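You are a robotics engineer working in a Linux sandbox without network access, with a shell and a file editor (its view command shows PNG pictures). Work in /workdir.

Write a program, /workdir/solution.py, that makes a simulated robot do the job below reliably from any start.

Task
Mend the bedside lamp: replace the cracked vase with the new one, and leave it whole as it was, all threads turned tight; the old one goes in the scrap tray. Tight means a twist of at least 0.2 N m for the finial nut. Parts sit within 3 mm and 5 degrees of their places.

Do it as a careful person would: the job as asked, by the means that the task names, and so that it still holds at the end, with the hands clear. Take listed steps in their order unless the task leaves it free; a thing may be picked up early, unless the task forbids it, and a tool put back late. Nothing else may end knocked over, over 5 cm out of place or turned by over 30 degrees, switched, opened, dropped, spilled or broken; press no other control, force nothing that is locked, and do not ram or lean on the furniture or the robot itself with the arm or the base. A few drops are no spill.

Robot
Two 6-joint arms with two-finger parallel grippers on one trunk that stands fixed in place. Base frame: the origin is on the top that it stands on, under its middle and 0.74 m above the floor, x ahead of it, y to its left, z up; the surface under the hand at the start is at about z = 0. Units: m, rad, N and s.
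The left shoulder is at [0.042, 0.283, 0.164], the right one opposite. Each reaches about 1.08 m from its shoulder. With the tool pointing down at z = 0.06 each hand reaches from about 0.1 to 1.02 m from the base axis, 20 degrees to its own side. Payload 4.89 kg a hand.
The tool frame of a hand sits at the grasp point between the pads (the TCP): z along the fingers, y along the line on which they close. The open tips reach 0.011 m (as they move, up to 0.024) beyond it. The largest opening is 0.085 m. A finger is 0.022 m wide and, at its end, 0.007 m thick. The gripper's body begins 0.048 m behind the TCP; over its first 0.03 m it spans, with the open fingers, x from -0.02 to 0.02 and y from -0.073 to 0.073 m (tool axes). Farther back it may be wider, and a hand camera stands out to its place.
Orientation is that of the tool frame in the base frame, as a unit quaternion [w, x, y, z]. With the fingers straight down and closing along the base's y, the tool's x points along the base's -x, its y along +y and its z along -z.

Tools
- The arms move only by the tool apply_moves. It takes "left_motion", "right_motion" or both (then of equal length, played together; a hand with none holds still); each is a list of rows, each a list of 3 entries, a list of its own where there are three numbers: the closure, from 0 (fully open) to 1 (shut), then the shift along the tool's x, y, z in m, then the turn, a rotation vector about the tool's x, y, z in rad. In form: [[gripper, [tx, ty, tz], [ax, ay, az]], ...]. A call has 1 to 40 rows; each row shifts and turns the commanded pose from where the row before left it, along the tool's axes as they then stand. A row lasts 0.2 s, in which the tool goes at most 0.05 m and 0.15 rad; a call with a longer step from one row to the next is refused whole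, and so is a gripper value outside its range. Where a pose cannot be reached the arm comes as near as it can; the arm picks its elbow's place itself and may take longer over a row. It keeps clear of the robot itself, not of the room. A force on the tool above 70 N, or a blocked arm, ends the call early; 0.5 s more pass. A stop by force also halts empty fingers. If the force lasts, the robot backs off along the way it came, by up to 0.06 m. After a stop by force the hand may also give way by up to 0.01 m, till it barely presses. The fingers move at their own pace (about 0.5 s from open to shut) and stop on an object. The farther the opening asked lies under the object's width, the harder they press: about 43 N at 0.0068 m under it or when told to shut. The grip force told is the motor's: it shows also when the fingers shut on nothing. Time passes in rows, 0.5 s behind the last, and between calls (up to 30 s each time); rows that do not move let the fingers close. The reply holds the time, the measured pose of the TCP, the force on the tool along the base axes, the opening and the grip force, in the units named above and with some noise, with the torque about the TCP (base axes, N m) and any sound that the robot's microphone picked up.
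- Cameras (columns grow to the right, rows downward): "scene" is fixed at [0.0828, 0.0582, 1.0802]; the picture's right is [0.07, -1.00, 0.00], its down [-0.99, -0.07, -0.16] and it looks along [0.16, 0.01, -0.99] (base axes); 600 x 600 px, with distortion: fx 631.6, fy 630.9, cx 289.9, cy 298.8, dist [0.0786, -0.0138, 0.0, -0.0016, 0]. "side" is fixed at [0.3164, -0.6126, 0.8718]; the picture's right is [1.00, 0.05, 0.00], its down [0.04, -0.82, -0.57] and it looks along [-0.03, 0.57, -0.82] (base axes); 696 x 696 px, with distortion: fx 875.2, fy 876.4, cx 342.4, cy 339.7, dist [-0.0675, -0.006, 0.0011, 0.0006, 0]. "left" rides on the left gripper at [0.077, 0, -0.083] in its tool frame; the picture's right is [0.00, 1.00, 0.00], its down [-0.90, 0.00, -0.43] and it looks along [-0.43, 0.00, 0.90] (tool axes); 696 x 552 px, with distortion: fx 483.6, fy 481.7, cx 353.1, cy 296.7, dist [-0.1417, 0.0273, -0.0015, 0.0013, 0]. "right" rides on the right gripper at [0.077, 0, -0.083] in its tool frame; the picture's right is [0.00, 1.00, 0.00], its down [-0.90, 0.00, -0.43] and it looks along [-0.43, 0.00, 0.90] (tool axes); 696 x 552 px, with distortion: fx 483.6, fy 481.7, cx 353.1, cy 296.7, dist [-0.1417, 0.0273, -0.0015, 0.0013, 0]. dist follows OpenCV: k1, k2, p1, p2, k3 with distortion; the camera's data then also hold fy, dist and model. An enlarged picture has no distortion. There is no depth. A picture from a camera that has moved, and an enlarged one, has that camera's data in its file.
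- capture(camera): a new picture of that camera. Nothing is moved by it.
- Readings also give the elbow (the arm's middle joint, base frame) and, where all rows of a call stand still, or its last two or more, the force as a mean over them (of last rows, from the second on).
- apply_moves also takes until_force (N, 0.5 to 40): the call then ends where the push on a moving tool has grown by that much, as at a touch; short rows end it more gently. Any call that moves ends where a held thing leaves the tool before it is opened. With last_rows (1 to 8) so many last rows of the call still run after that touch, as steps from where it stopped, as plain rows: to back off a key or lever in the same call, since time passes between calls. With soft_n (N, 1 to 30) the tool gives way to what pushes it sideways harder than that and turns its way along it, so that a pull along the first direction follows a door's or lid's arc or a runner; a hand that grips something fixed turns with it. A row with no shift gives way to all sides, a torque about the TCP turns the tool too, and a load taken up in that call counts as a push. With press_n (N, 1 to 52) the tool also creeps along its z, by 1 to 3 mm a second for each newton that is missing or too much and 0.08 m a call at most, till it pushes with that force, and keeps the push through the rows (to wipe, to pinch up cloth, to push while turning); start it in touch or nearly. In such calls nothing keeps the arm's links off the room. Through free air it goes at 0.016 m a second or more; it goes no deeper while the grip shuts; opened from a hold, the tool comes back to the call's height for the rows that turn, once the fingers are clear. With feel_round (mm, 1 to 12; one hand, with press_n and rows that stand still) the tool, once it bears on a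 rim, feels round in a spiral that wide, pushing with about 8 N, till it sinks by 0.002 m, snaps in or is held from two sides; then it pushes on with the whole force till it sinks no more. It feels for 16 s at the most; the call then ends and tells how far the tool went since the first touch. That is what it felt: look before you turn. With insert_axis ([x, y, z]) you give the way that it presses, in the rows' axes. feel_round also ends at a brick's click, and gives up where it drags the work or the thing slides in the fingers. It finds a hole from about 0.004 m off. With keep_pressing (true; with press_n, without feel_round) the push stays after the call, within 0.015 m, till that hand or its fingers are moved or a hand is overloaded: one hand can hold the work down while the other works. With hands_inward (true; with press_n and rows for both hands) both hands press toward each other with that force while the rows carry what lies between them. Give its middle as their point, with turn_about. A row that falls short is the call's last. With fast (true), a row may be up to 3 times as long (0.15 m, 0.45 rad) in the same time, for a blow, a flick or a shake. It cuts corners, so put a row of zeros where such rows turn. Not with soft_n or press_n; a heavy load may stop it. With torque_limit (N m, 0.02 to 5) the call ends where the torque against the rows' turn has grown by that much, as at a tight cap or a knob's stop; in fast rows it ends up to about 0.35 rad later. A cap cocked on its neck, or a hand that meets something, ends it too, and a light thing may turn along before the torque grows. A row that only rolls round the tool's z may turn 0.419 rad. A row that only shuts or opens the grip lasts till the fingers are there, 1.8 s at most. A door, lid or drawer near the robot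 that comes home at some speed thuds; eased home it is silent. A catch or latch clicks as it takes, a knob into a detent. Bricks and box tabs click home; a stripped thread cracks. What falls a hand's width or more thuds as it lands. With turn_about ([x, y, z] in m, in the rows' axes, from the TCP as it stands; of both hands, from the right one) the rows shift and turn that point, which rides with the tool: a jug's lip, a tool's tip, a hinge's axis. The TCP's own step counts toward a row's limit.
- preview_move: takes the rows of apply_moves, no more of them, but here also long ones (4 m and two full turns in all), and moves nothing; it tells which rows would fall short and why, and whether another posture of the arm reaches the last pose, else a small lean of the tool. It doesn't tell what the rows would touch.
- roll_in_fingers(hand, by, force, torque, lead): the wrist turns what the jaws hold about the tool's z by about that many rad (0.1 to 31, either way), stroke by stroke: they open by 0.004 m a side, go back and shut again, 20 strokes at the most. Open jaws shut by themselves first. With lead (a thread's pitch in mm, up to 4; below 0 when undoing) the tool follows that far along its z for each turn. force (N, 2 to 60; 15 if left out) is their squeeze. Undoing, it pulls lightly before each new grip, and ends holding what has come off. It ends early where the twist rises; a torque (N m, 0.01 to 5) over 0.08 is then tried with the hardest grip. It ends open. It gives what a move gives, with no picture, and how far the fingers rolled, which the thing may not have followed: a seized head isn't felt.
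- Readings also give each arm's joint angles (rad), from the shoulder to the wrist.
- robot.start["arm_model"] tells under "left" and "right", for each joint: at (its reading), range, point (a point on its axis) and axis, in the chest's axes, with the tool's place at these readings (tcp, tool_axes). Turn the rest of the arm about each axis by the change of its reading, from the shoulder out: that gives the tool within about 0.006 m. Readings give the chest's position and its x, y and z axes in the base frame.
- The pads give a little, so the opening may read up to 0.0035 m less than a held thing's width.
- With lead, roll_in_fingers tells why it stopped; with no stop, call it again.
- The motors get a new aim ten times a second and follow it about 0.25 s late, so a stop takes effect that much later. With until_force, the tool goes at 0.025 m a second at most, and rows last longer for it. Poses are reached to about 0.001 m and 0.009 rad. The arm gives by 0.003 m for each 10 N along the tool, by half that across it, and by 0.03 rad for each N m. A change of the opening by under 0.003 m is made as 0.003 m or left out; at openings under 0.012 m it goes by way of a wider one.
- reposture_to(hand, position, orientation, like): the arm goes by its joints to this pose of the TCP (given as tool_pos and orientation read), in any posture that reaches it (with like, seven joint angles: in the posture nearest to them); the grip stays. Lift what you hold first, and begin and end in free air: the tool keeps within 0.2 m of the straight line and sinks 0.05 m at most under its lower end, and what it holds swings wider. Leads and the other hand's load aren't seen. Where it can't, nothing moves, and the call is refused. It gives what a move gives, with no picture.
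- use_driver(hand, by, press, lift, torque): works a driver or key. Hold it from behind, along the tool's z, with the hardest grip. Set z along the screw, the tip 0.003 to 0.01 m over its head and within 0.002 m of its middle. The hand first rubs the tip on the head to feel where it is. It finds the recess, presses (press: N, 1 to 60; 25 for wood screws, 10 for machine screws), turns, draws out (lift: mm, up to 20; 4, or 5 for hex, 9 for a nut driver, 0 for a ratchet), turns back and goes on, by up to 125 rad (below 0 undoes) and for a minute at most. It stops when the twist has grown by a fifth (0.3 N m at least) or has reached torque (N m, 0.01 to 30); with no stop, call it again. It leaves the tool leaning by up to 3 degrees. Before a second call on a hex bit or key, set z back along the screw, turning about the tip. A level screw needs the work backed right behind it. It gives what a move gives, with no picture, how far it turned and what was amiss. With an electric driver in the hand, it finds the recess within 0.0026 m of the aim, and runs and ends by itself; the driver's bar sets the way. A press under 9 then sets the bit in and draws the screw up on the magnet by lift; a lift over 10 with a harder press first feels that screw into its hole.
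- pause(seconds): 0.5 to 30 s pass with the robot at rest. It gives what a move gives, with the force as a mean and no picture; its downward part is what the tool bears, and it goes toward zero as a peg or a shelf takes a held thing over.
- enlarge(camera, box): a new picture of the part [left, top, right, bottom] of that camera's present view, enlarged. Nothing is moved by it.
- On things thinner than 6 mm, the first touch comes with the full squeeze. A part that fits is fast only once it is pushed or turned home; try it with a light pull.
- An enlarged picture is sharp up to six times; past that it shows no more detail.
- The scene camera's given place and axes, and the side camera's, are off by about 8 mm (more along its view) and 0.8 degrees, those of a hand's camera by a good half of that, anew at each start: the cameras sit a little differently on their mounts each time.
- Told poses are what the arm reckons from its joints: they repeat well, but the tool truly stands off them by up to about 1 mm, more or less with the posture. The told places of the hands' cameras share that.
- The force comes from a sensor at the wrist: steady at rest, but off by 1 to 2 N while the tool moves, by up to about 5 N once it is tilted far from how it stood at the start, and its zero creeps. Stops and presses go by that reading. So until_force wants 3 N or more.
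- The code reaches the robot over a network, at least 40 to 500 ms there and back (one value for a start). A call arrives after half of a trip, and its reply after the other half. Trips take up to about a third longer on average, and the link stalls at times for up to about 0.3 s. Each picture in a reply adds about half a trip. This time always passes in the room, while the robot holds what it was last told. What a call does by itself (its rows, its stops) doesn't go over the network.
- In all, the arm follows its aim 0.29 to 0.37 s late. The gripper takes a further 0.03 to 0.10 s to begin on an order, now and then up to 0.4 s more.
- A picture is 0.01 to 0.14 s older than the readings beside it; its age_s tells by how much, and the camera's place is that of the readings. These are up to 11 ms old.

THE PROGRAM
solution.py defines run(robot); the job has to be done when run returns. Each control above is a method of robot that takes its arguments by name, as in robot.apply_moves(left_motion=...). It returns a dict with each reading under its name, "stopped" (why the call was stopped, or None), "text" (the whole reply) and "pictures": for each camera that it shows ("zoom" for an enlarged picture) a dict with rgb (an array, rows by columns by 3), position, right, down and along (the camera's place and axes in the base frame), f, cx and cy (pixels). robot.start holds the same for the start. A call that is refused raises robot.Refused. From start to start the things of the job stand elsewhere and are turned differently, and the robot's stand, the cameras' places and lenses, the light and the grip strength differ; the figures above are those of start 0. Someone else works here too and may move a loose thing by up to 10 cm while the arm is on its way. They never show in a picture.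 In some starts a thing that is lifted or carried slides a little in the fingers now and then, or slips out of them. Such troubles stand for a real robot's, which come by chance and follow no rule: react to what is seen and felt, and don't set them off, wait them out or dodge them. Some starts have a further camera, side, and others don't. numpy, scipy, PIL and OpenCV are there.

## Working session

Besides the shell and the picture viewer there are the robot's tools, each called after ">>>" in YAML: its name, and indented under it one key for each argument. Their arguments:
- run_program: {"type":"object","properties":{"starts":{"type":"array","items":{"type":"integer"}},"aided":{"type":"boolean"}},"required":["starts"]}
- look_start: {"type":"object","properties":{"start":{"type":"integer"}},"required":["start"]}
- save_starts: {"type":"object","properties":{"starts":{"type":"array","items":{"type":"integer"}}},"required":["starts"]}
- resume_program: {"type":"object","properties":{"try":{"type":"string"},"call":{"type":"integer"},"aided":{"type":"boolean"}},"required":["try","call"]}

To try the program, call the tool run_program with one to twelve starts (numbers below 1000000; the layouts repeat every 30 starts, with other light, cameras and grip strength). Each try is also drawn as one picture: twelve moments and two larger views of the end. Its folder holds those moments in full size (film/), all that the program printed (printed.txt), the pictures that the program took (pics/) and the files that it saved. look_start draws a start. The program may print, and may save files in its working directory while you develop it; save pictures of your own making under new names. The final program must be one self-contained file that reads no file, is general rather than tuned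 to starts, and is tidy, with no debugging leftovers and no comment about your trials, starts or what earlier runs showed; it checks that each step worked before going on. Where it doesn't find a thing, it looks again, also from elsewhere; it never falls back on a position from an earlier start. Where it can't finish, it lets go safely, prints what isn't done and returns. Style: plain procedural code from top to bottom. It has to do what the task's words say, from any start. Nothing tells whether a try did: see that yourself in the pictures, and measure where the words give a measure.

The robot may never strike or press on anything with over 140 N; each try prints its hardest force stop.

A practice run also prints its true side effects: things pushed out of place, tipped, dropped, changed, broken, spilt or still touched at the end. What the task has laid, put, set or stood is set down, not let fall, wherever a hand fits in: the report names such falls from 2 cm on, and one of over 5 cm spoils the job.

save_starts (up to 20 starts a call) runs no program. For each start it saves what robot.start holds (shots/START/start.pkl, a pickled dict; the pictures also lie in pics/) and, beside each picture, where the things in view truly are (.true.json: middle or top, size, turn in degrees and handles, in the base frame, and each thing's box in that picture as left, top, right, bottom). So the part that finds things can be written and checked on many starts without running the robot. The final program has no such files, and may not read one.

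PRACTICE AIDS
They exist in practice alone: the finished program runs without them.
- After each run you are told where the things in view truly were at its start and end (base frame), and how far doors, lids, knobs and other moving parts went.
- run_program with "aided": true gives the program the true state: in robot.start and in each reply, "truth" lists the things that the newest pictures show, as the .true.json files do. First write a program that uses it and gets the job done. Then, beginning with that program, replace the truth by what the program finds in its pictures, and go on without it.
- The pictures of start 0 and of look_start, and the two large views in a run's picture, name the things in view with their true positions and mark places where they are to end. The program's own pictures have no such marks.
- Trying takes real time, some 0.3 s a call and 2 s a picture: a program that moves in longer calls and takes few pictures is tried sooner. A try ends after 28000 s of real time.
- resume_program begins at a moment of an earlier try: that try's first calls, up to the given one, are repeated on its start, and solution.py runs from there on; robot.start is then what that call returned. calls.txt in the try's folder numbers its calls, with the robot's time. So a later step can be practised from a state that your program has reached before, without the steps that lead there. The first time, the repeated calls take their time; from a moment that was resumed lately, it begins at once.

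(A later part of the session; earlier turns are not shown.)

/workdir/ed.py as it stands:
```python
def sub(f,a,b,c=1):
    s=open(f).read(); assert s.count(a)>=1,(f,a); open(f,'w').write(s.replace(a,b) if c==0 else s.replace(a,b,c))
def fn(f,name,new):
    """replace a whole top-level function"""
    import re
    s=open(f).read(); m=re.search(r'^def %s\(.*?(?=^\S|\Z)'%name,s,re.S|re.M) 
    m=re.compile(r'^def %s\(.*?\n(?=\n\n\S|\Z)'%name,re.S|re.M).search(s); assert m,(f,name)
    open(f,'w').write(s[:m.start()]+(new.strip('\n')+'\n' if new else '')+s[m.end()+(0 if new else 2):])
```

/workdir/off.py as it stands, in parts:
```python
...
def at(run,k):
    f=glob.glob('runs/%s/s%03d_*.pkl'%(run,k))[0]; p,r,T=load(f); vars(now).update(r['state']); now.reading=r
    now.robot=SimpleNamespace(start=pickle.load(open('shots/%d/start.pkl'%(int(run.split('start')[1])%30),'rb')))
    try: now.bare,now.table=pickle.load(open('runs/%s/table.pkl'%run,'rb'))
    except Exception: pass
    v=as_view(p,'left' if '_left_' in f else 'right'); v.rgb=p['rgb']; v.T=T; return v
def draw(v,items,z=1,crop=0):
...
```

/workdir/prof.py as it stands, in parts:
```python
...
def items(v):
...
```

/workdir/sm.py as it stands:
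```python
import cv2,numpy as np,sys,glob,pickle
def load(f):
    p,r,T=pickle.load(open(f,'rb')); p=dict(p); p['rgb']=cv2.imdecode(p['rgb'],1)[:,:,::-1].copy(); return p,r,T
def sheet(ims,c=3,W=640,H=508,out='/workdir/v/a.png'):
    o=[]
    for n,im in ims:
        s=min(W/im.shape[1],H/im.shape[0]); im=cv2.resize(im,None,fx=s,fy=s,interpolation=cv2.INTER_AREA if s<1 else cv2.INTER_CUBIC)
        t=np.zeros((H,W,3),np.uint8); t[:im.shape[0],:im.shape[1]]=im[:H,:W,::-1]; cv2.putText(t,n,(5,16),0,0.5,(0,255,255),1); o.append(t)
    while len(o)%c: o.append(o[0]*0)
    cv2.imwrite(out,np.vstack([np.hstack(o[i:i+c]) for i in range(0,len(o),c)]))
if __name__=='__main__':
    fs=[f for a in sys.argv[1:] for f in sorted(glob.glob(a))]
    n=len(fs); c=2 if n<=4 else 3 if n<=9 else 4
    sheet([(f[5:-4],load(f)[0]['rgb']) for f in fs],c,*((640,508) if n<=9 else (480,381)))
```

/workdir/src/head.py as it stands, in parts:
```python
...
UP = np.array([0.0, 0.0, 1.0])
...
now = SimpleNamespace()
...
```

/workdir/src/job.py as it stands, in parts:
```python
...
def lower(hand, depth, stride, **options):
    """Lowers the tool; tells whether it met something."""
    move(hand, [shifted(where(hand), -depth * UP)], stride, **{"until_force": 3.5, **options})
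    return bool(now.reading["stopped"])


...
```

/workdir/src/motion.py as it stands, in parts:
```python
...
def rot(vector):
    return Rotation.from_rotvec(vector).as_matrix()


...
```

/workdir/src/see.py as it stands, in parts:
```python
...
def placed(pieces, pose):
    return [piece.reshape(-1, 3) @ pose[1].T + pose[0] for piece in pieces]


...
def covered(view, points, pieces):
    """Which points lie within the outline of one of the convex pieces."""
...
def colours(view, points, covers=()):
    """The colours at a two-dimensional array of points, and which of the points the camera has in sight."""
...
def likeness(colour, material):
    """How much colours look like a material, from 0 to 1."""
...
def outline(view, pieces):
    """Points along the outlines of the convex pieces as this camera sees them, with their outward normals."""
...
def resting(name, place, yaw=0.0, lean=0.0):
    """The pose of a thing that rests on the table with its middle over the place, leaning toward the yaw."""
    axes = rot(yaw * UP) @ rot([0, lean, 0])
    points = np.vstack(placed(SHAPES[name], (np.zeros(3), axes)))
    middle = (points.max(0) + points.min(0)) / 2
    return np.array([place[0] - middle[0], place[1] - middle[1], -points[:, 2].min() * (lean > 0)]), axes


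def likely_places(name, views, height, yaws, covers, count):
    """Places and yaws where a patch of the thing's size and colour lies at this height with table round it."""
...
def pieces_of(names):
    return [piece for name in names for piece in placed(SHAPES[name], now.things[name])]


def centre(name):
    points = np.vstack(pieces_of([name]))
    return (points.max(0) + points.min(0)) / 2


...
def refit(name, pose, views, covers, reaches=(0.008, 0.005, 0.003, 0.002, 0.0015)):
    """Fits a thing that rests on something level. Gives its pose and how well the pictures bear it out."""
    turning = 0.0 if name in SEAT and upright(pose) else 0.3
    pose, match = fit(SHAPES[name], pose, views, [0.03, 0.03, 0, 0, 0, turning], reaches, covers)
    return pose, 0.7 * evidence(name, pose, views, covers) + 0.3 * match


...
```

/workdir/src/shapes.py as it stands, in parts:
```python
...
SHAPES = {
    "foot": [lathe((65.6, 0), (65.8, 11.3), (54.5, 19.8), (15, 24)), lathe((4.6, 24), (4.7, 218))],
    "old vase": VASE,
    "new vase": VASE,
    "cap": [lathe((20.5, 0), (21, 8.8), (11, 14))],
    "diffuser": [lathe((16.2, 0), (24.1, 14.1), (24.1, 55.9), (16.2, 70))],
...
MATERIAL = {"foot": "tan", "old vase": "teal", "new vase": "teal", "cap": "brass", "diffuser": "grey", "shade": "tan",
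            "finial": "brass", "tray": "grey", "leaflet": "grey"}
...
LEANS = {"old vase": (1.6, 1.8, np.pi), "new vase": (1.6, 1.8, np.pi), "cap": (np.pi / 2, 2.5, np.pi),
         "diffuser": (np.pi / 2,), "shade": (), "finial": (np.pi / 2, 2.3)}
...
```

```bash
cd /workdir/runs && awk '/> bring new vase/{f=1} /> bring diffuser thread/{f=0} f' 017_start9/log.txt | grep -B1 "lower right\|seen_in\|still_held\|inspect" | grep -v "^--\|view[0-9]* #\|lower right" | cut -c1-125 | sed 's/STOP.*/STOP/' | head -75
```

```text
 279.5      refit new vase score 0.60 moved 0.3
 279.5    inspect right new vase -> view31 err [0.2, 0.5, -0.5] tilt 0
 286.4     refit new vase score 0.49 moved 2.5
 286.4   seen_in_place new vase (view31,view33) -> True err [0.5, 0.6, -0.5] tilt 0
 290.9     refit new vase score 0.61 moved 3.0
 290.9   seen_in_place new vase (view31,view33,view34) -> True err [0.9, -0.1, -0.5] tilt 0
 299.0  still_held right -> True err [1.6, -1.1, 0.2] tilt 0
 305.4   still_held right -> True err [0.1, -2.1, 1.3] tilt 0
 314.8     #185 r [0.3251, -0.0035, 0.2506, 1.5354, 0.678] F[0.7, -1.8, 1.6] T0.05 w0.0560 STOP
 315.8   still_held right -> True err [0.2, -1.6, -0.4] tilt 1
 321.8     #191 r [0.3245, -0.0057, 0.2497, 1.535, 0.6838] F[0.4, -1.8, -0.6] T0.03 w0.0560 STOP
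 329.4     #197 r [0.3246, -0.0028, 0.2505, 1.535, 0.6838] F[0.4, -2.1, 1.1] T0.02 w0.0560 STOP
 334.7     #201 r [0.3258, -0.005, 0.2503, 1.5353, 0.6852] F[0.2, -2.0, -1.0] T0.02 w0.0560 STOP
 335.8   still_held right -> True err [-0.2, -2.0, 0.5] tilt 0
 344.1     #209 r [0.3235, -0.0048, 0.2506, 1.5337, 0.6806] F[0.4, -2.1, -0.6] T0.04 w0.0560 STOP
 350.5     #214 r [0.3258, -0.0031, 0.2506, 1.535, 0.6811] F[0.5, -1.5, 1.4] T0.04 w0.0560 STOP
 358.0     #220 r [0.3233, -0.0032, 0.2507, 1.536, 0.6864] F[-0.1, -2.2, 1.1] T-0.02 w0.0560 STOP
 359.1   still_held right -> True err [0.3, -2.1, -0.1] tilt 1
 364.1     #225 r [0.3255, -0.0059, 0.25, 1.5358, 0.6812] F[0.2, -1.3, -1.2] T0.01 w0.0560 STOP
 372.6     #232 r [0.3236, -0.0056, 0.2502, 1.5346, 0.6851] F[0.3, -1.6, -1.0] T0.02 w0.0560 STOP
 378.0     #236 r [0.3261, -0.0022, 0.2508, 1.5284, 0.6823] F[-0.1, -2.2, 0.9] T-0.02 w0.0560 STOP
 379.1   still_held right -> True err [-0.3, -2.3, -0.4] tilt 1
 384.0     #241 r [0.3239, -0.0024, 0.2505, 1.5395, 0.6882] F[0.2, -1.4, 1.1] T0.02 w0.0560 STOP
 389.6     #245 r [0.3244, -0.0066, 0.2485, 1.5377, 0.6864] F[0.3, -1.7, -0.8] T0.02 w0.0560 STOP
 394.9     #249 r [0.3248, -0.0013, 0.2507, 1.5378, 0.673] F[-0.5, -2.0, 1.1] T0.01 w0.0560 STOP
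 395.9   still_held right -> True err [-0.2, -2.2, 0.0] tilt 1
 401.0     #254 r [0.3268, -0.0046, 0.2507, 1.5287, 0.6838] F[0.1, -1.8, 0.9] T0.01 w0.0560 STOP
 406.2     #258 r [0.3225, -0.0044, 0.2506, 1.5377, 0.6838] F[0.6, -0.8, 1.0] T0.0 w0.0560 STOP
 414.8     #265 r [0.3274, -0.0051, 0.2508, 1.5364, 0.6806] F[0.2, -1.8, 1.1] T0.0 w0.0560 STOP
 415.9   still_held right -> True err [0.1, -2.0, -0.3] tilt 1
 420.9     #270 r [0.3222, -0.005, 0.2504, 1.5377, 0.6811] F[-0.3, -1.6, 0.8] T-0.01 w0.0560 STOP
 428.4     #276 r [0.3273, -0.0031, 0.2507, 1.5376, 0.691] F[0.2, -1.5, 1.1] T0.0 w0.0560 STOP
 437.0     #283 r [0.322, -0.0032, 0.2504, 1.53, 0.6789] F[0.2, -1.3, 1.2] T0.0 w0.0560 STOP
 438.1   still_held right -> True err [0.2, -2.0, -0.2] tilt 1
 444.3     #289 r [0.3256, -0.0065, 0.2489, 1.5372, 0.6851] F[0.0, -1.5, -0.9] T0.0 w0.0560 STOP
 450.3     #293 r [0.3237, -0.0073, 0.243, 1.5377, 0.6838] F[0.8, -1.7, -0.8] T0.02 w0.0560 
 453.9     #294 r [0.3242, -0.0074, 0.1923, 1.5372, 0.6851] F[0.9, -2.6, -1.0] T0.0 w0.0560 STOP
 453.9   still_held right -> True err [-0.8, -1.4, -0.2] tilt 1
 462.0     #296 r [0.3247, -0.0071, 0.0686, 1.5377, 0.6838] F[-0.1, -2.6, -1.4] T-0.02 w0.0560 STOP
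 462.0   still_held right -> True err [-0.2, -2.1, 0.1] tilt 0
 464.5     #298 r [0.3248, -0.0074, 0.056, 1.5377, 0.6864] F[-0.3, -2.3, 1.8] T0.0 w0.0560 STOP
 472.5      refit cap score 0.89 moved 0.8
 472.5    inspect right cap -> view48 err [1.1, -0.9, 0.0] tilt 0
 477.0     refit cap score 0.97 moved 0.7
 477.0   seen_in_place cap (view48,view49) -> True err [0.8, -1.1, 0.0] tilt 0
 481.8     refit cap score 0.96 moved 0.9
 481.8   seen_in_place cap (view48,view49,view50) -> True err [0.7, -1.2, 0.0] tilt 0
 487.4  still_held right -> True err [0.6, -1.3, 0.1] tilt 0
 492.6   still_held right -> True err [-0.8, -1.2, -0.4] tilt 0
 502.0     #325 r [0.3223, -0.0023, 0.2443, 0.9416, 0.4492] F[-0.6, -1.5, 0.8] T0.01 w0.0416 STOP
 503.0   still_held right -> True err [-0.7, -1.3, 0.5] tilt 0
 511.2     #333 r [0.3217, -0.0036, 0.2425, 0.9412, 0.4483] F[-0.2, -2.1, 0.7] T0.04 w0.0416 STOP
 519.7     #340 r [0.3231, -0.0006, 0.2446, 0.9434, 0.452] F[0.0, -1.0, 1.3] T0.03 w0.0416 STOP
 525.0     #344 r [0.3222, -0.0027, 0.2439, 0.9433, 0.4557] F[-0.5, -1.9, 0.7] T0.02 w0.0416 STOP
 526.1   still_held right -> True err [-0.5, -0.9, 0.0] tilt 0
 531.1     #349 r [0.321, -0.0022, 0.244, 0.9343, 0.4511] F[-0.1, -1.9, 1.2] T0.04 w0.0416 STOP
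 539.6     #356 r [0.3232, -0.001, 0.2449, 0.9343, 0.4511] F[-0.1, -1.0, 0.9] T0.02 w0.0416 STOP
 548.1     #363 r [0.3219, -0.0008, 0.2444, 0.9356, 0.45] F[-0.1, -1.2, 1.6] T0.04 w0.0416 STOP
 549.2   still_held right -> True err [-1.2, -1.1, -0.3] tilt 1
 555.8     #369 r [0.3219, -0.0042, 0.2371, 0.9349, 0.4546] F[-0.4, -1.1, 0.6] T0.01 w0.0416 
 562.0     #370 r [0.3214, -0.0044, 0.1354, 0.9349, 0.4546] F[-0.3, -1.5, 1.5] T0.03 w0.0416 STOP
```

```bash
cd /workdir && sed -n '252,312p' runs/017_start0/log.txt | grep -v "#[0-9]* r" | cut -c1-150; python3 sm.py 'runs/017_start0/s03[5-9]*' 'runs/017_start0/s04[0-3]*'
```

```text
 284.8  > take_from_table new vase
 284.8   > locate right new vase
 284.8    route [0.2353, 0.1384, 0.1892, 1.3193, -0.3] -> [0.19]
 287.4      view35 #179
 287.4    recognise new vase (view35) -> ([0.076, 0.0717, 0.0289],ax[1.0, 0.03, -0.03])
 287.4    route [0.1214, 0.1043, 0.1747, 1.4793, -0.3] -> [0.17]
 290.7      view36 #182
 290.7    recognise new vase (view36) -> ([0.0747, 0.0709, 0.0289],ax[1.0, 0.05, -0.03])
 290.7    route [0.144, 0.0248, 0.1365, 2.082, 0.45] -> [0.17, 0.17, 0.14]
 296.0      view37 #185
 296.0    recognise new vase (view36,view37) -> ([0.0758, 0.0701, 0.0289],ax[1.0, 0.07, -0.03])
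 296.0      refit new vase score 0.52 moved 0.7
 296.0    inspect right new vase -> view36 err [20.8, 2.0, 1.7] tilt 95
 296.0   locate  -> view36 err [20.8, 2.0, 1.7] tilt 95
 296.0   > restage right new vase view36
 296.0    route [0.1386, 0.0743, 0.115, 3.2065, 0.25] -> [0.11]
 302.9      view38 #188
 302.9      refit new vase score 0.61 moved 1.1
 302.9    seen_in_place new vase (view36,view38) -> True err [20.1, 1.8, 1.7] tilt 95
 307.4      view39 #190
 307.4      refit new vase score 0.69 moved 0.6
 307.4    seen_in_place new vase (view36,view38,view39) -> True err [20.4, 1.7, 1.7] tilt 95
 314.4      view40 #196
 314.4    still_held right -> True err [20.9, 1.2, 2.3] tilt 95
 314.4    > set_aside new vase right
 314.4     route [0.4404, 0.0089, 0.0894, 1.5968, -1.25] -> [0.09, 0.13, 0.09, 0.09]
 322.3       view41 #199
 322.3     still_held right -> True err [-0.3, 2.1, 21.3] tilt 176
 326.3     lower right 0.030 -> True
 326.3    set_aside  -> False
 326.3    > give_up_hold right
 327.4     lower right 0.041 -> True
 330.2   > locate right new vase
 330.2    route [0.46, 0.0241, 0.1892, 0.8956, -0.3] -> [0.19]
 333.2      view42 #208
 333.2    recognise new vase (view42) -> ([0.4394, -0.0047, 0.0],ax[0.0, 0.0, 1.0])
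 333.2      refit new vase score 0.73 moved 0.8
 333.2    inspect right new vase -> view42 err [-0.8, -1.5, -0.5] tilt 178
 333.2   locate  -> view42 err [-0.8, -1.5, -0.5] tilt 178
 333.2   route [0.4003, -0.0447, 0.094, 0.7898, 0.68] -> [0.09]
 337.0     view43 #211
 337.0     refit new vase score 0.31 moved 1.3
 337.0   seen_in_place new vase (view42,view43) -> True err [-1.7, -2.3, -0.5] tilt 178
```

View /workdir/v/a.png

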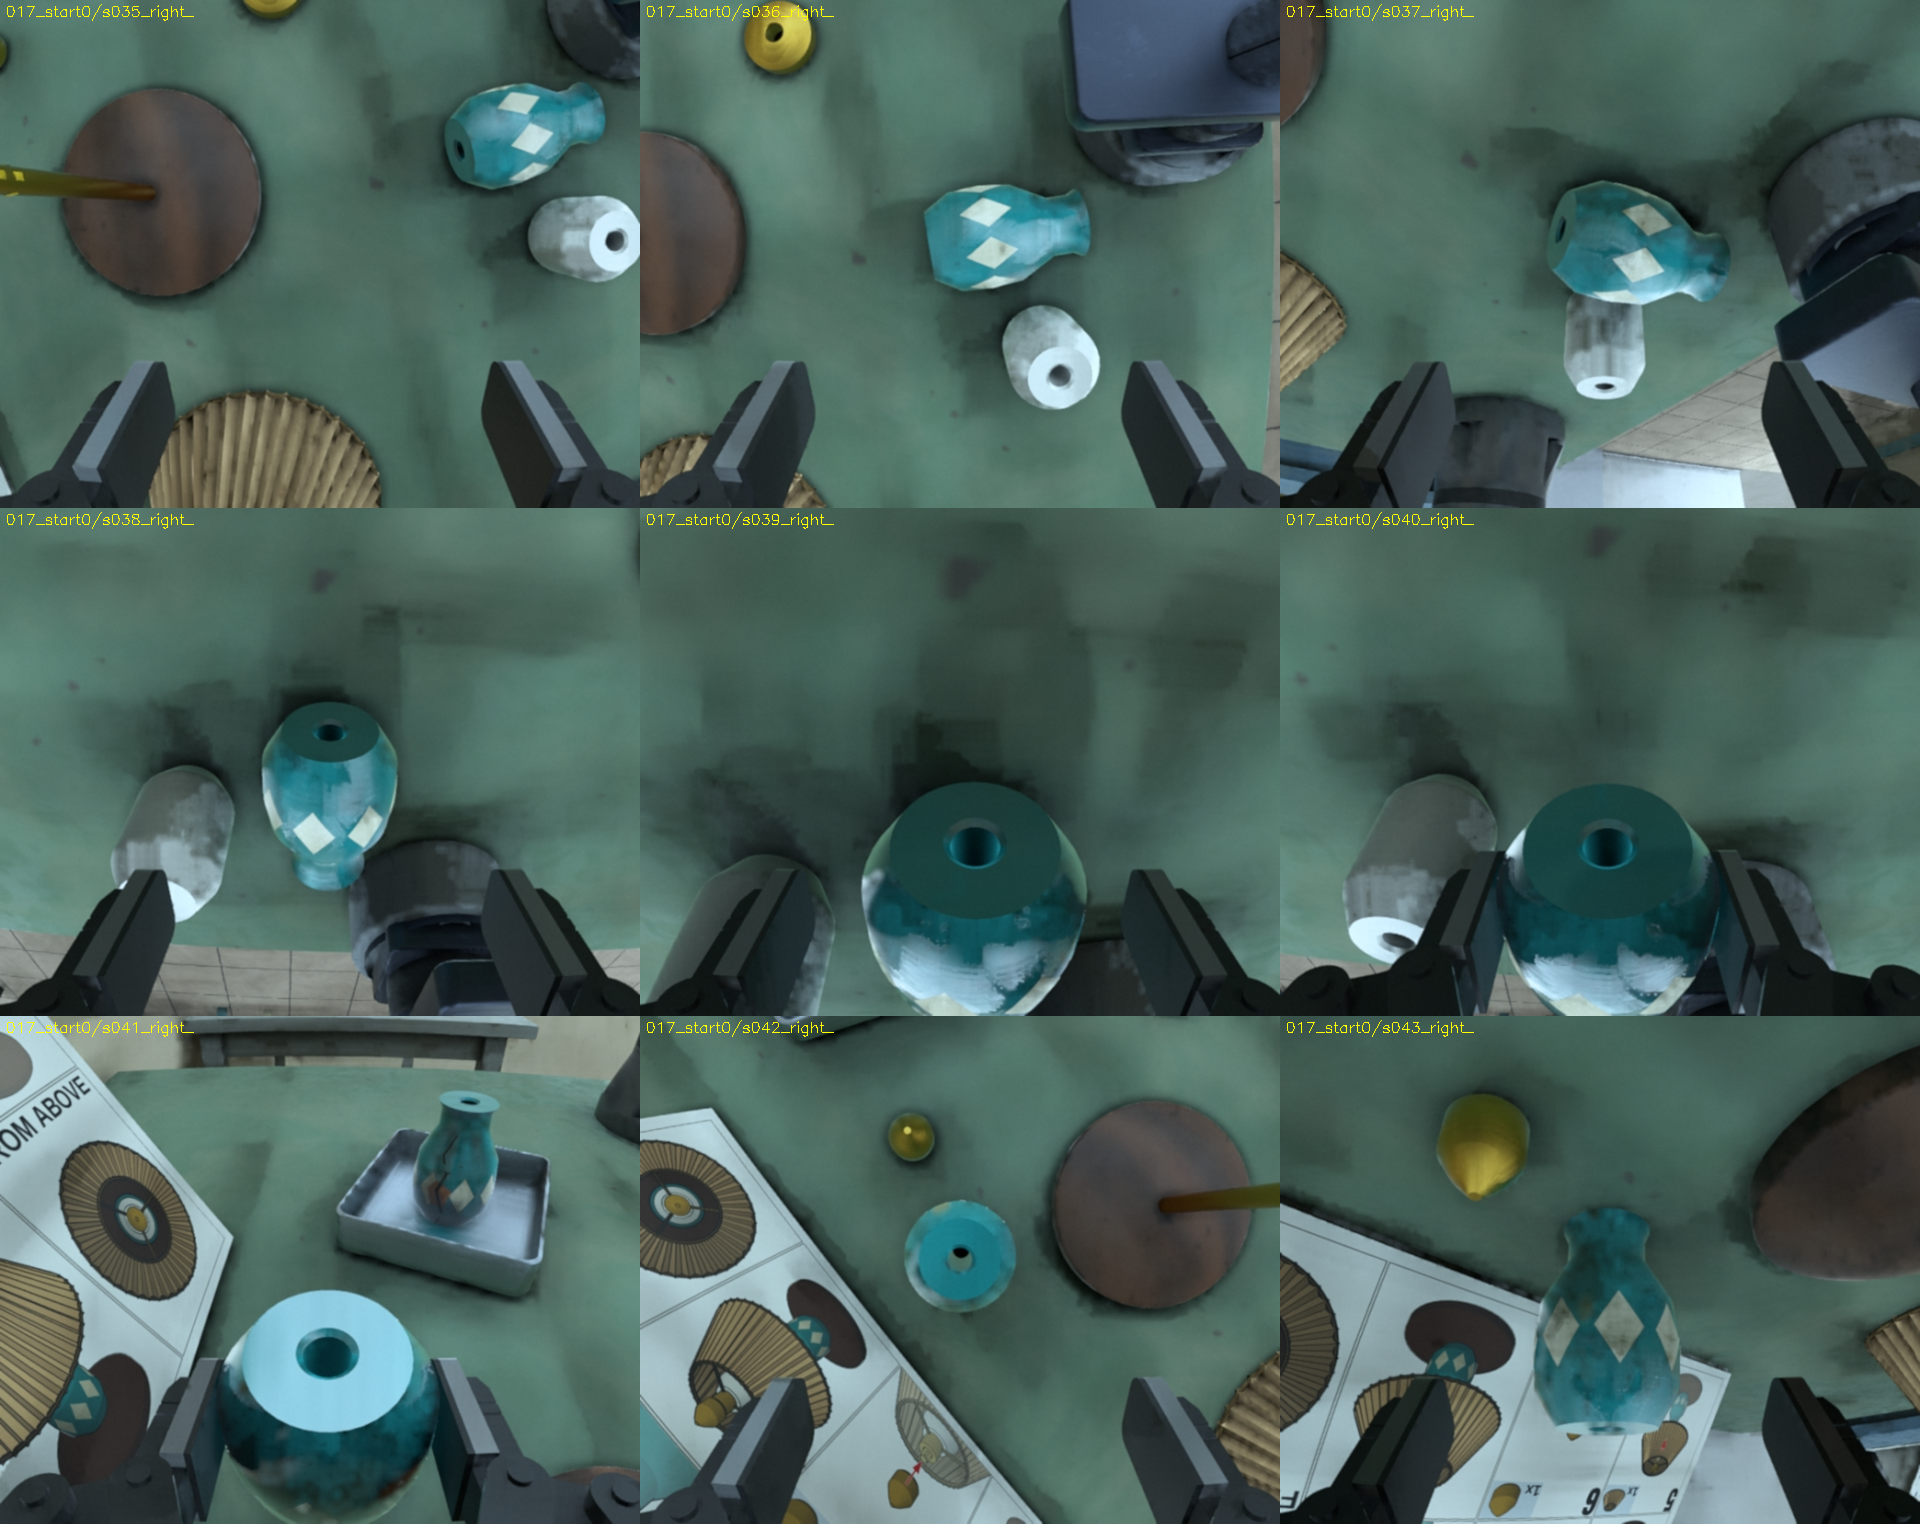

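```bash
cd /workdir && cat > pk.py <<'E'
import re,glob,sys,numpy as np
for f in sorted(sum([glob.glob('runs/%s_*/log.txt'%a) for a in sys.argv[1:]],[])):
    L=open(f).read().split('\n'); ep=None
    for i,l in enumerate(L):
        if '> thread' in l or '> screw_on' in l: ep=[]; nm=l.split('>')[1]
        m=re.search(r'lower right 0.0(14|20) -> (\w+)',l)
        if m and ep is not None:
            p=eval(re.search(r'\[.*?\]',L[i-1]).group()); F=re.search(r'F\[.*?\]',L[i-1]).group(); ep.append((np.array(p[:3])*1000,m.group(2)))
            if m.group(2)=='False':
                if len(ep)>1:
                    z=ep[-1][0][2]; print(f[5:-8],nm,' '.join('%.1f:%.1f'%t for t in sorted((np.linalg.norm((q-ep[-1][0])[:2]),q[2]-z) for q,_ in ep[:-1])))
                ep=None
E
python3 pk.py 015 016 017; awk '/> thread diffuser/{f=1} f' runs/017_start1/log.txt | grep -B1 "lower right\|still_held" | grep -v "^--\|view[0-9]* #\|lower right" | cut -c1-125 | sed 's/STOP.*/STOP/' | head -18
```

```text
 387.9   still_held right -> True err [0.7, 1.1, -0.1] tilt 0
 396.6     #272 r [0.3222, -0.0033, 0.2443, 0.9377, 0.6868] F[1.2, 1.3, 0.5] T0.01 w0.0456 STOP
 397.5   still_held right -> True err [0.9, 1.6, 0.2] tilt 0
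 402.8     #278 r [0.3217, -0.004, 0.2496, 0.9357, 0.6887] F[1.3, 1.6, 1.9] T0.03 w0.0456 STOP
 408.5     #283 r [0.3226, -0.0028, 0.2515, 0.9366, 0.6794] F[0.8, 1.6, 0.5] T-0.02 w0.0456 STOP
 413.9     #288 r [0.3221, -0.004, 0.2531, 0.9305, 0.6843] F[1.3, 2.0, 1.6] T0.01 w0.0456 STOP
 414.8   still_held right -> True err [3.1, 3.1, 3.8] tilt 3
 419.6     #294 r [0.3207, -0.0035, 0.2537, 0.941, 0.6876] F[1.7, 1.5, 1.4] T0.0 w0.0456 STOP
 427.1     #301 r [0.3227, -0.0034, 0.2517, 0.9319, 0.6956] F[1.2, 1.4, 0.4] T0.0 w0.0456 STOP
 433.4     #307 r [0.3216, -0.0028, 0.2529, 0.9395, 0.6851] F[1.7, 0.9, 1.3] T-0.01 w0.0456 STOP
 434.3   still_held right -> True err [0.1, 0.6, -0.3] tilt 4 SLID [4.4 0.1 1.3]
 435.8  still_held right -> True err [0.4, 0.9, -0.8] tilt 3
 439.7   still_held right -> True err [-0.8, 0.3, 0.1] tilt 2
 444.6     #316 r [0.1619, -0.0404, 0.037, 2.3654, 0.6485] F[0.3, 1.1, 0.6] T0.05 w0.0456 STOP
 465.9  still_held right -> True err [-0.3, -0.4, -0.0] tilt 0
 471.1   still_held right -> True err [0.4, -0.2, 0.1] tilt 0
 476.9     #342 r [0.3212, -0.0039, 0.2436, 0.9367, 0.6823] F[0.6, 1.1, 0.5] T0.0 w0.0475 
 482.4     #343 r [0.3212, -0.0043, 0.1551, 0.9367, 0.6823] F[0.9, 1.2, 1.6] T-0.01 w0.0475 STOPTraceback (most recent call last):
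  File "/workdir/pk.py", line 8, in <module>
    p=eval(re.search(r'\[.*?\]',L[i-1]).group()); F=re.search(r'F\[.*?\]',L[i-1]).group(); ep.append((np.array(p[:3])*1000,m.group(2)))
                                                    ^^^^^^^^^^^^^^^^^^^^^^^^^^^^^^^^^^^
AttributeError: 'NoneType' object has no attribute 'group'
```

```bash
cd /workdir && sed -i "s/p=eval(re.search(r'\\\\\[.\*?\\\\\]',L\[i-1\]).group()); F=.*ep.append/p=eval(re.search(r'\\\\[.*?\\\\]',L[i-1]).group()); ep.append/" pk.py && python3 - <<'E'
s=open('/workdir/pk.py').read()
s=s.replace("if m and ep is not None:","if m and ep is not None and '[' in L[i-1]:")
open('/workdir/pk.py','w').write(s)
E
python3 pk.py 015 016 017; awk '/> bring diffuser thread/{f=1} f' runs/017_start1/log.txt | head -42 | grep -v "view[0-9]* #" | cut -c1-135
```

```text
015_start3  screw_on finial 1.6:126.0 2.2:-1.0
015_start3  screw_on finial 0.6:127.3 1.4:-1.0
016_start1  thread new vase 1.3:6.2
016_start1  thread diffuser 1.7:-15.5 2.9:-15.0 4.0:-16.1 4.5:-19.7
016_start2  thread cap 1.3:7.2
016_start2  thread diffuser 1.3:5.8
016_start4  thread cap 0.8:5.9
016_start6  thread new vase 1.3:5.2
016_start6  thread cap 1.1:5.8
016_start7  thread cap 1.3:6.8
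016_start9  thread new vase 1.7:6.3
017_start0  thread new vase 1.0:5.9 1.0:6.2 1.1:6.4 1.2:4.9 1.8:6.7 2.4:7.4 2.4:7.5 2.6:7.6 2.8:7.4 3.2:7.4 3.4:7.5 3.5:7.4 3.6:7.5 3.8:7.6 4.2:7.2 4.4:7.6 4.6:7.6 4.8:7.5 4.9:7.3 5.9:7.6
017_start0  thread cap 0.7:6.2 0.8:6.5 0.8:5.3 0.8:5.3 1.5:6.8 1.6:6.6 2.4:7.6 2.6:7.1 2.7:7.6 3.0:7.5 3.4:7.6
017_start2  thread new vase 1.4:6.3
017_start4  thread cap 0.6:6.1
017_start6  thread new vase 1.3:4.5 1.4:5.4 1.6:4.3
017_start6  thread cap 1.5:6.0
017_start8  thread cap 1.3:5.6
017_start8  thread diffuser 1.8:6.9
017_start9  thread new vase 1.0:5.5 1.7:7.2 1.8:6.7 2.1:5.9 2.3:7.0 2.5:7.6 2.7:7.4 3.1:7.3 3.1:7.6 4.0:7.6 4.1:7.7 4.1:7.7 4.3:7.8 4.4:7.4 4.6:7.5 4.7:7.6 4.9:7.5 5.5:7.7 5.6:7.8 6.1:7.7
017_start9  thread cap 0.6:5.4 1.5:6.8 1.9:7.2 2.2:6.9 3.4:7.3 3.5:7.8 3.8:7.5
 365.2 > bring diffuser thread
 365.2  > take_from_table diffuser
 365.2   > locate right diffuser
 365.2    route [0.169, -0.0104, 0.1817, 1.2655, -0.3] -> [0.18]
 367.5      #249 r [0.1684, -0.0109, 0.1831, 1.2658, -0.3008] F[0.1, 0.5, -0.3] T-0.01 w0.0748 
 367.5    recognise diffuser (view53) -> ([0.1595, -0.0403, 0.0],ax[0.0, 0.0, 1.0])
 367.5      refit diffuser score 0.98 moved 0.0
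 367.5    inspect right diffuser -> view53 err [-1.5, 0.7, 0.0] tilt 0
 367.5   locate  -> view53 err [-1.5, 0.7, 0.0] tilt 0
 367.5   route [0.2059, -0.0704, 0.0944, 2.5661, 0.68] -> [0.09]
 371.8     #252 r [0.2059, -0.0703, 0.0944, 2.5649, 0.6848] F[-0.2, 1.1, -0.1] T0.05 w0.0848 
 371.8     refit diffuser score 0.54 moved 0.7
 371.8   seen_in_place diffuser (view53,view54) -> True err [-1.5, 0.6, 0.0] tilt 0
 375.9     #254 r [0.1643, -0.0434, 0.0319, 2.5645, 0.6732] F[0.4, 0.9, -0.1] T0.09 w0.0848 
 375.9     refit diffuser score 0.28 moved 1.2
 375.9   seen_in_place diffuser (view53,view54,view55) -> True err [-1.5, 0.6, 0.0] tilt 0
 377.0     #256 r [0.1638, -0.0427, 0.0318, 2.5645, 0.6732] F[0.2, 1.1, -0.1] T0.09 w0.0848 
 377.9     #257 r [0.1638, -0.0428, 0.0317, 2.5641, 0.6835] F[0.2, 0.7, -0.3] T0.05 w0.0848 
 378.8     #258 r [0.1628, -0.0433, 0.0327, 2.5641, 0.6835] F[0.0, 0.8, -0.3] T0.05 w0.0848 
 380.3     #259 r [0.1636, -0.0435, 0.0329, 2.5707, 0.6829] F[0.3, 0.9, -0.2] T0.06 w0.0456 
 381.6    #260 r [0.1637, -0.0435, 0.0529, 2.5707, 0.6829] F[0.1, 1.0, -0.7] T0.07 w0.0456 
 382.7    #261 r [0.1635, -0.0435, 0.0777, 2.5707, 0.6829] F[0.2, 1.0, -1.0] T0.07 w0.0456 
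 382.7  still_held right -> True err [-1.8, 1.3, -0.2] tilt 0
 382.7  > thread diffuser
 382.7   route [0.3217, -0.0036, 0.2819, 0.936, 0.6829] -> [0.36, 0.28]
 387.9     #264 r [0.3216, -0.003, 0.2818, 0.9372, 0.6803] F[0.7, 1.1, 0.5] T0.01 w0.0456 
 387.9   still_held right -> True err [0.7, 1.1, -0.1] tilt 0
 389.3     #267 r [0.3216, -0.003, 0.2819, 0.9375, 0.6786] F[0.6, 0.8, 0.4] T0.01 w0.0456 
 391.0     #268 r [0.3215, -0.0041, 0.2575, 0.936, 0.6871] F[0.8, 1.1, 0.8] T-0.01 w0.0456 
 391.9     #269 r [0.3215, -0.0041, 0.2576, 0.936, 0.6871] F[0.9, 0.8, 0.8] T0.02 w0.0456 
 392.8     #270 r [0.3222, -0.0035, 0.2582, 0.9359, 0.6803] F[0.8, 1.1, 0.5] T0.0 w0.0456 
 393.7     #271 r [0.3222, -0.0036, 0.2578, 0.9374, 0.6842] F[0.6, 0.9, 0.5] T-0.01 w0.0456 
 396.6     #272 r [0.3222, -0.0033, 0.2443, 0.9377, 0.6868] F[1.2, 1.3, 0.5] T0.01 w0.0456 STOP[stopped in row 10 (right hand): the for
 396.6   lower right 0.014 -> True
 397.5     #273 r [0.3218, -0.0035, 0.2581, 0.9377, 0.6868] F[0.5, 0.9, 0.4] T-0.03 w0.0456 
```

```bash
cd /workdir && cat > simpk.py <<'E'
import numpy as np,cv2
rng=np.random.default_rng(0)
def likeliest(misses,F=0.0028):
    steps=np.arange(-32,33)*0.00025
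    shifts=np.stack(np.meshgrid(steps,steps),-1)
    odds=(1+(shifts**2).sum(2)/0.002**2)**-2.0
    if misses:
        m=np.array(misses); gaps=np.linalg.norm(shifts[:,:,None]-m[:,:2],axis=3)
        levels=m[:,2]+np.maximum(F-gaps,0); level=levels.mean(2,keepdims=True)
        odds=odds*np.prod((1+((levels-level)/0.001)**2)**-3.0*np.minimum(0.2+gaps/0.0012,1),axis=2)/(1+(level[...,0]/0.0015)**2)
    k=np.argmax(cv2.GaussianBlur(odds/odds.max(),(0,0),2.0)); return shifts.reshape(-1,2)[k]
lat=sorted([np.array([a+b%2/2,.87*b])*.0012 for a in range(-4,5) for b in range(-3,4)],key=lambda s:np.hypot(s[0],1.4*s[1]))
for sig in (0.001,0.002,0.003):
  for Ft in (0.0028,0.002,0.0):
    out=[]
    for mode in (0,1):
        ns=[]
        for t in range(120):
            h=rng.normal(0,sig,2); z0=rng.normal(-0.0003,.001); ms=[]
            for n in range(24):
                p=(likeliest(ms) if mode else lat[n])+rng.normal(0,.00035,2); r=np.linalg.norm(p-h+rng.normal(0,.0002,2))
                if r<.0007: break
                ms.append([*p,z0-1.15*max(Ft-r,0)+rng.normal(0,.0002+.0003*(r<Ft))])
            else: n=30
            ns.append(n)
        ns=np.array(ns); out.append('med %d p90 %d fail %.2f'%(np.median(ns),np.percentile(ns,90),(ns==30).mean()))
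    print(sig,Ft,out)
E
python3 simpk.py
```

```text
0.001 0.0028 ['med 5 p90 30 fail 0.20', 'med 4 p90 9 fail 0.00']
0.001 0.002 ['med 4 p90 30 fail 0.18', 'med 4 p90 20 fail 0.08']
0.001 0.0 ['med 5 p90 30 fail 0.21', 'med 30 p90 30 fail 0.55']
0.002 0.0028 ['med 12 p90 30 fail 0.33', 'med 5 p90 12 fail 0.00']
0.002 0.002 ['med 17 p90 30 fail 0.40', 'med 8 p90 30 fail 0.17']
0.002 0.0 ['med 15 p90 30 fail 0.39', 'med 30 p90 30 fail 0.72']
0.003 0.0028 ['med 30 p90 30 fail 0.65', 'med 9 p90 22 fail 0.07']
0.003 0.002 ['med 30 p90 30 fail 0.65', 'med 18 p90 30 fail 0.44']
0.003 0.0 ['med 30 p90 30 fail 0.69', 'med 30 p90 30 fail 0.72']
```

```bash
cd /workdir && sed -i 's/F=0.0028)/F=0.0024)/; s/(0.0028,0.002,0.0)/(0.0028,0.0023,0.0018)/; s/for mode in (0,1)/for mode in (1,)/' simpk.py && python3 simpk.py
python3 - <<'E'
import sys; sys.path.insert(0,'/workdir')
from ed import *
S='/workdir/src/see.py'; J='/workdir/src/job.py'
fn(S,'evidence','''
def evidence(name, pose, views, covers=()):
    """How well the colours inside and outside its silhouette bear out that the thing is there, up to 1."""
    shape, gains = SHAPES[name], []
    pieces = placed(shape + [np.stack([lower[-1], upper[0]]) for lower, upper in zip(shape, shape[1:])], pose)
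    for view in views:
        points, normals = outline(view, pieces)
        depths = np.array([-0.007, -0.0035, 0.0035, 0.007])
        samples = points[:, None] + normals[:, None] * depths[:, None]
        colour, shown = colours(view, samples, covers)
        own = likeness(colour, MATERIAL[name]) - likeness(colour, "table")
        gains += list((own @ -np.sign(depths) / 4)[shown.all(1) & ~covered(view, samples[:, 2:], pieces).any(1)])
    return sum(gains) / max(len(gains), 30)
''')
E
cat > t10.py <<'E'
from off import *
import re,time
def hyp(name,views):
    covers=pieces_of(o for o in now.things if o!=name); place=centre(name); res={}
    for lean in (0.0,*LEANS[name]):
        for yaw in np.arange(12)*np.pi/6 if 0<lean<3 else [0.0]:
            p,s=refit(name,resting(name,place,yaw,lean),views,covers,(0.016,0.01,0.006,0.003))
            k=(round(lean,1),int(round(np.arctan2(p[1][1,2],p[1][0,2])/np.pi)%2) if 0<lean<3 and name=='new vase' else 0); res[k]=max(res.get(k,-9),s)
    return ' '.join('%s:%.2f'%(k[0] if not k[1] else -k[0],v) for k,v in res.items())
for ks in ((36,),(36,37),(42,),(42,43)):
    vs=[at('017_start0',k) for k in ks]; print(ks,hyp('new vase',vs))
for s in range(10):
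    L=open('runs/017_start%d/log.txt'%s).read()
    for n,a,b in re.findall(r'seen_in_place (new vase|cap|diffuser|finial) \(view(\d+),view(\d+)\) -> True err .*? tilt 0',L)[:(4 if s<3 else 2)]:
        vs=[at('017_start%d'%s,int(k)) for k in (a,b)]; print(s,n,hyp(n,vs))
E
python3 t10.py
```

```text
0.001 0.0028 ['med 3 p90 7 fail 0.00']
0.001 0.0023 ['med 3 p90 8 fail 0.00']
0.001 0.0018 ['med 3 p90 10 fail 0.05']
0.002 0.0028 ['med 6 p90 15 fail 0.00']
0.002 0.0023 ['med 6 p90 12 fail 0.02']
0.002 0.0018 ['med 7 p90 30 fail 0.15']
0.003 0.0028 ['med 11 p90 23 fail 0.10']
0.003 0.0023 ['med 11 p90 30 fail 0.11']
0.003 0.0018 ['med 15 p90 30 fail 0.27']
(36,) 0.0:0.59 1.6:0.42 -1.6:0.29 1.8:0.38 -1.8:0.30 3.1:0.59
(36, 37) 0.0:0.53 1.6:0.39 -1.6:0.27 1.8:0.33 -1.8:0.27 3.1:0.40
(42,) 0.0:0.79 1.6:0.36 -1.6:0.37 1.8:0.29 -1.8:0.36 3.1:0.82
(42, 43) 0.0:0.70 1.6:0.29 -1.6:0.37 1.8:0.34 -1.8:0.30 3.1:0.82
0 new vase 0.0:0.81 1.6:0.36 -1.6:0.33 1.8:0.33 -1.8:0.34 3.1:0.49
0 cap 0.0:1.00 1.6:0.54 2.5:0.72 3.1:0.85
0 diffuser 0.0:0.76 1.6:0.48
0 finial 0.0:0.96 1.6:0.84 2.3:0.88
1 new vase 0.0:0.91 1.6:0.33 -1.6:0.39 1.8:0.33 -1.8:0.40 3.1:0.68
1 new vase 0.0:0.68 1.6:0.35 -1.6:0.33 1.8:0.30 -1.8:0.33 3.1:0.48
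1 cap 0.0:1.00 1.6:0.55 2.5:0.72 3.1:0.86
1 diffuser 0.0:0.77 1.6:0.45
2 finial 0.0:0.98 1.6:0.84 2.3:0.87
2 new vase 0.0:0.86 1.6:0.26 -1.6:0.28 1.8:0.29 -1.8:0.30 3.1:0.60
2 new vase 0.0:0.74 1.6:0.39 -1.6:0.34 1.8:0.32 -1.8:0.36 3.1:0.47
2 cap 0.0:1.00 1.6:0.60 2.5:0.78 3.1:0.88
3 new vase 0.0:0.86 1.6:0.41 -1.6:0.27 1.8:0.33 -1.8:0.28 3.1:0.56
3 cap 0.0:1.00 1.6:0.55 2.5:0.72 3.1:0.84
4 new vase 0.0:0.79 1.6:0.41 -1.6:0.31 1.8:0.36 -1.8:0.33 3.1:0.50
4 cap 0.0:1.00 1.6:0.54 2.5:0.71 3.1:0.87
5 new vase 0.0:0.78 1.6:0.38 -1.6:0.33 1.8:0.32 -1.8:0.33 3.1:0.51
5 cap 0.0:1.00 1.6:0.55 2.5:0.72 3.1:0.87
6 new vase 0.0:0.75 1.6:0.37 -1.6:0.30 1.8:0.29 -1.8:0.34 3.1:0.51
6 cap 0.0:1.00 1.6:0.54 2.5:0.73 3.1:0.87
8 new vase 0.0:0.80 1.6:0.32 -1.6:0.42 1.8:0.33 -1.8:0.34 3.1:0.49
8 cap 0.0:1.00 1.6:0.54 2.5:0.72 3.1:0.89
9 new vase 0.0:0.67 1.6:0.43 -1.6:0.36 1.8:0.39 -1.8:0.41 3.1:0.48
9 cap 0.0:1.00 1.6:0.53 2.5:0.71 3.1:0.85
```

```bash
cd /workdir && cat > t11.py <<'E'
from off import *
def hyp(name,views):
    covers=pieces_of(o for o in now.things if o!=name); res=[]
    for place,_ in likely_places(name,views,0.4*SHAPES[name][0][-1,0,2],[0.0],covers,3):
      for lean in (0.0,*LEANS[name]):
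        for yaw in np.arange(12)*np.pi/6 if 0<lean<3 else [0.0]:
            p,s=refit(name,resting(name,place,yaw,lean),views,covers,(0.016,0.01,0.006,0.003)); res.append((s,lean,p,evidence(name,p,views,covers),place))
    res.sort(key=lambda r:-r[0]); return res
ims=[]
for ks in ((36,),(36,37)):
    vs=[at('017_start0',k) for k in ks]; r=hyp('new vase',vs); print(ks,vs[0].T['new vase']['centre'])
    for s,l,p,e,pl in r[:7]: print('  %.2f ev %.2f lean %.1f'%(s,e,l),p[0]+p[1][:,2]*.0425,p[1][:,2],pl)
    ims+=[('',draw(v,[('new vase',r[0][2])],2,40)) for v in vs]
v=vs[0]; ims.append(('',np.dstack([likeness(v.colour,m)*255 for m in('teal','table','grey')]).astype(np.uint8)))
sheet(ims,2)
E
python3 t11.py
```

```text
(36,) [0.098, 0.071, 0.026]
  0.59 ev 0.64 lean 0.0 [0.116 0.072 0.043] [0. 0. 1.] [0.116 0.072 0.027]
  0.59 ev 0.69 lean 3.1 [0.111 0.068 0.043] [ 0.  0. -1.] [0.116 0.072 0.027]
  0.42 ev 0.43 lean 1.6 [0.117 0.073 0.028] [ 0.998  0.053 -0.029] [0.116 0.072 0.027]
  0.38 ev 0.38 lean 1.8 [0.112 0.074 0.028] [ 0.923  0.312 -0.227] [0.116 0.072 0.027]
  0.35 ev 0.34 lean 1.8 [0.111 0.073 0.028] [ 0.972 -0.057 -0.227] [0.116 0.072 0.027]
  0.34 ev 0.34 lean 1.8 [0.112 0.07  0.028] [ 0.943 -0.242 -0.227] [0.116 0.072 0.027]
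  0.31 ev 0.35 lean 1.6 [0.105 0.07  0.028] [ 0.936 -0.35  -0.029] [0.116 0.072 0.027]
(36, 37) [0.098, 0.071, 0.026]
  0.53 ev 0.56 lean 0.0 [0.116 0.072 0.043] [0. 0. 1.] [0.116 0.072 0.027]
  0.39 ev 0.40 lean 1.6 [0.118 0.073 0.028] [ 0.997  0.069 -0.029] [0.116 0.072 0.027]
  0.36 ev 0.39 lean 3.1 [0.111 0.066 0.043] [ 0.  0. -1.] [0.116 0.072 0.027]
  0.33 ev 0.34 lean 1.8 [0.113 0.074 0.028] [ 0.919  0.324 -0.227] [0.116 0.072 0.027]
  0.32 ev 0.33 lean 1.8 [0.111 0.071 0.028] [ 0.968 -0.109 -0.227] [0.116 0.072 0.027]
  0.31 ev 0.33 lean 1.6 [0.112 0.075 0.028] [ 0.938  0.346 -0.029] [0.116 0.072 0.027]
  0.29 ev 0.30 lean 1.8 [0.114 0.074 0.028] [-0.974 -0.014 -0.227] [0.116 0.072 0.027]
```

View /workdir/v/a.png

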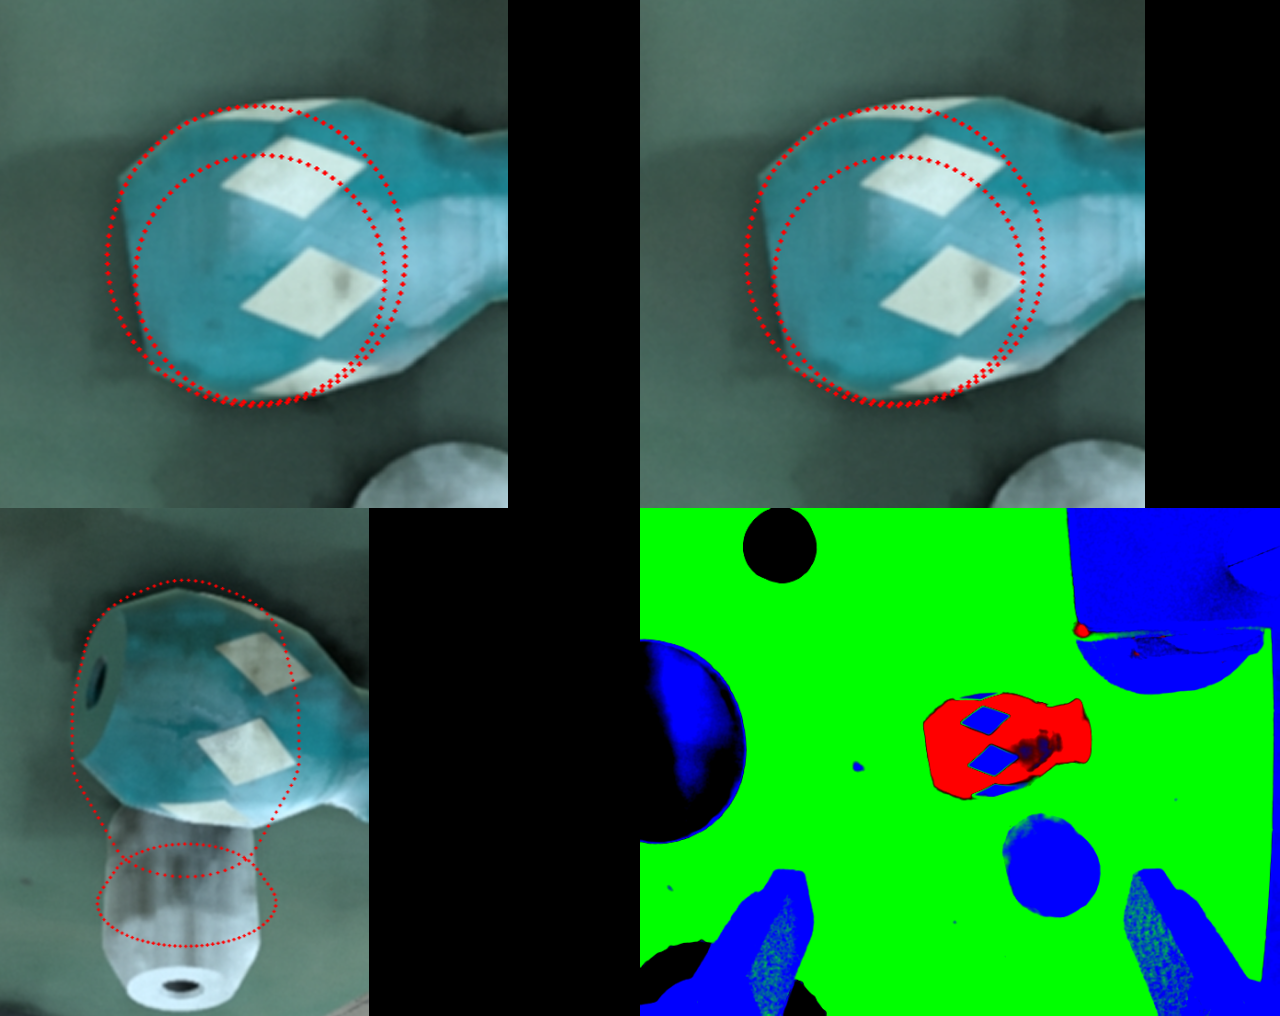

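```bash
cd /workdir && python3 - <<'E'
import sys; sys.path.insert(0,'/workdir')
from ed import *
S='/workdir/src/see.py'
fn(S,'resting','''
def resting(name, place, yaw=0.0, lean=0.0):
    """The pose of a thing that rests on the table with its body's middle over the place, leaning toward the yaw."""
    axes = rot(yaw * UP) @ rot([0, lean, 0])
    pieces = placed(SHAPES[name], (np.zeros(3), axes))
    return np.r_[(place - pieces[0].mean(0))[:2], -np.vstack(pieces)[:, 2].min() * (lean > 0)], axes
''')
E
python3 t11.py; grep -n "resting(" src/*.py
```

```text
(36,) [0.098, 0.071, 0.026]
  0.88 ev 0.95 lean 1.6 [0.097 0.072 0.028] [-0.998 -0.06  -0.029] [0.116 0.072 0.027]
  0.87 ev 0.95 lean 1.8 [0.097 0.071 0.028] [-0.973 -0.04  -0.227] [0.116 0.072 0.027]
  0.59 ev 0.64 lean 0.0 [0.116 0.072 0.043] [0. 0. 1.] [0.116 0.072 0.027]
  0.59 ev 0.69 lean 3.1 [0.111 0.068 0.043] [ 0.  0. -1.] [0.116 0.072 0.027]
  0.44 ev 0.46 lean 1.6 [0.098 0.071 0.028] [-0.914 -0.405 -0.029] [0.116 0.072 0.027]
  0.44 ev 0.45 lean 1.8 [0.098 0.071 0.028] [-0.89  -0.396 -0.227] [0.116 0.072 0.027]
  0.42 ev 0.44 lean 1.6 [0.119 0.073 0.028] [ 0.998  0.052 -0.029] [0.116 0.072 0.027]
(36, 37) [0.098, 0.071, 0.026]
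  0.81 ev 0.90 lean 1.6 [0.098 0.072 0.028] [-0.998 -0.059 -0.029] [0.116 0.072 0.027]
  0.77 ev 0.87 lean 1.8 [0.097 0.071 0.028] [-0.973 -0.038 -0.227] [0.116 0.072 0.027]
  0.70 ev 0.79 lean 1.6 [0.099 0.071 0.028] [-0.981 -0.192 -0.029] [0.116 0.072 0.027]
  0.53 ev 0.56 lean 0.0 [0.116 0.072 0.043] [0. 0. 1.] [0.116 0.072 0.027]
  0.46 ev 0.51 lean 1.8 [0.099 0.071 0.028] [-0.921 -0.317 -0.227] [0.116 0.072 0.027]
  0.41 ev 0.46 lean 1.8 [0.106 0.087 0.028] [-0.415  0.881 -0.227] [0.116 0.072 0.027]
  0.39 ev 0.43 lean 1.6 [0.107 0.088 0.028] [-0.447  0.894 -0.029] [0.116 0.072 0.027]
src/see.py:198:def resting(name, place, yaw=0.0, lean=0.0):
src/see.py:275:                origin, axes = resting(name, place, yaw, lean)
```

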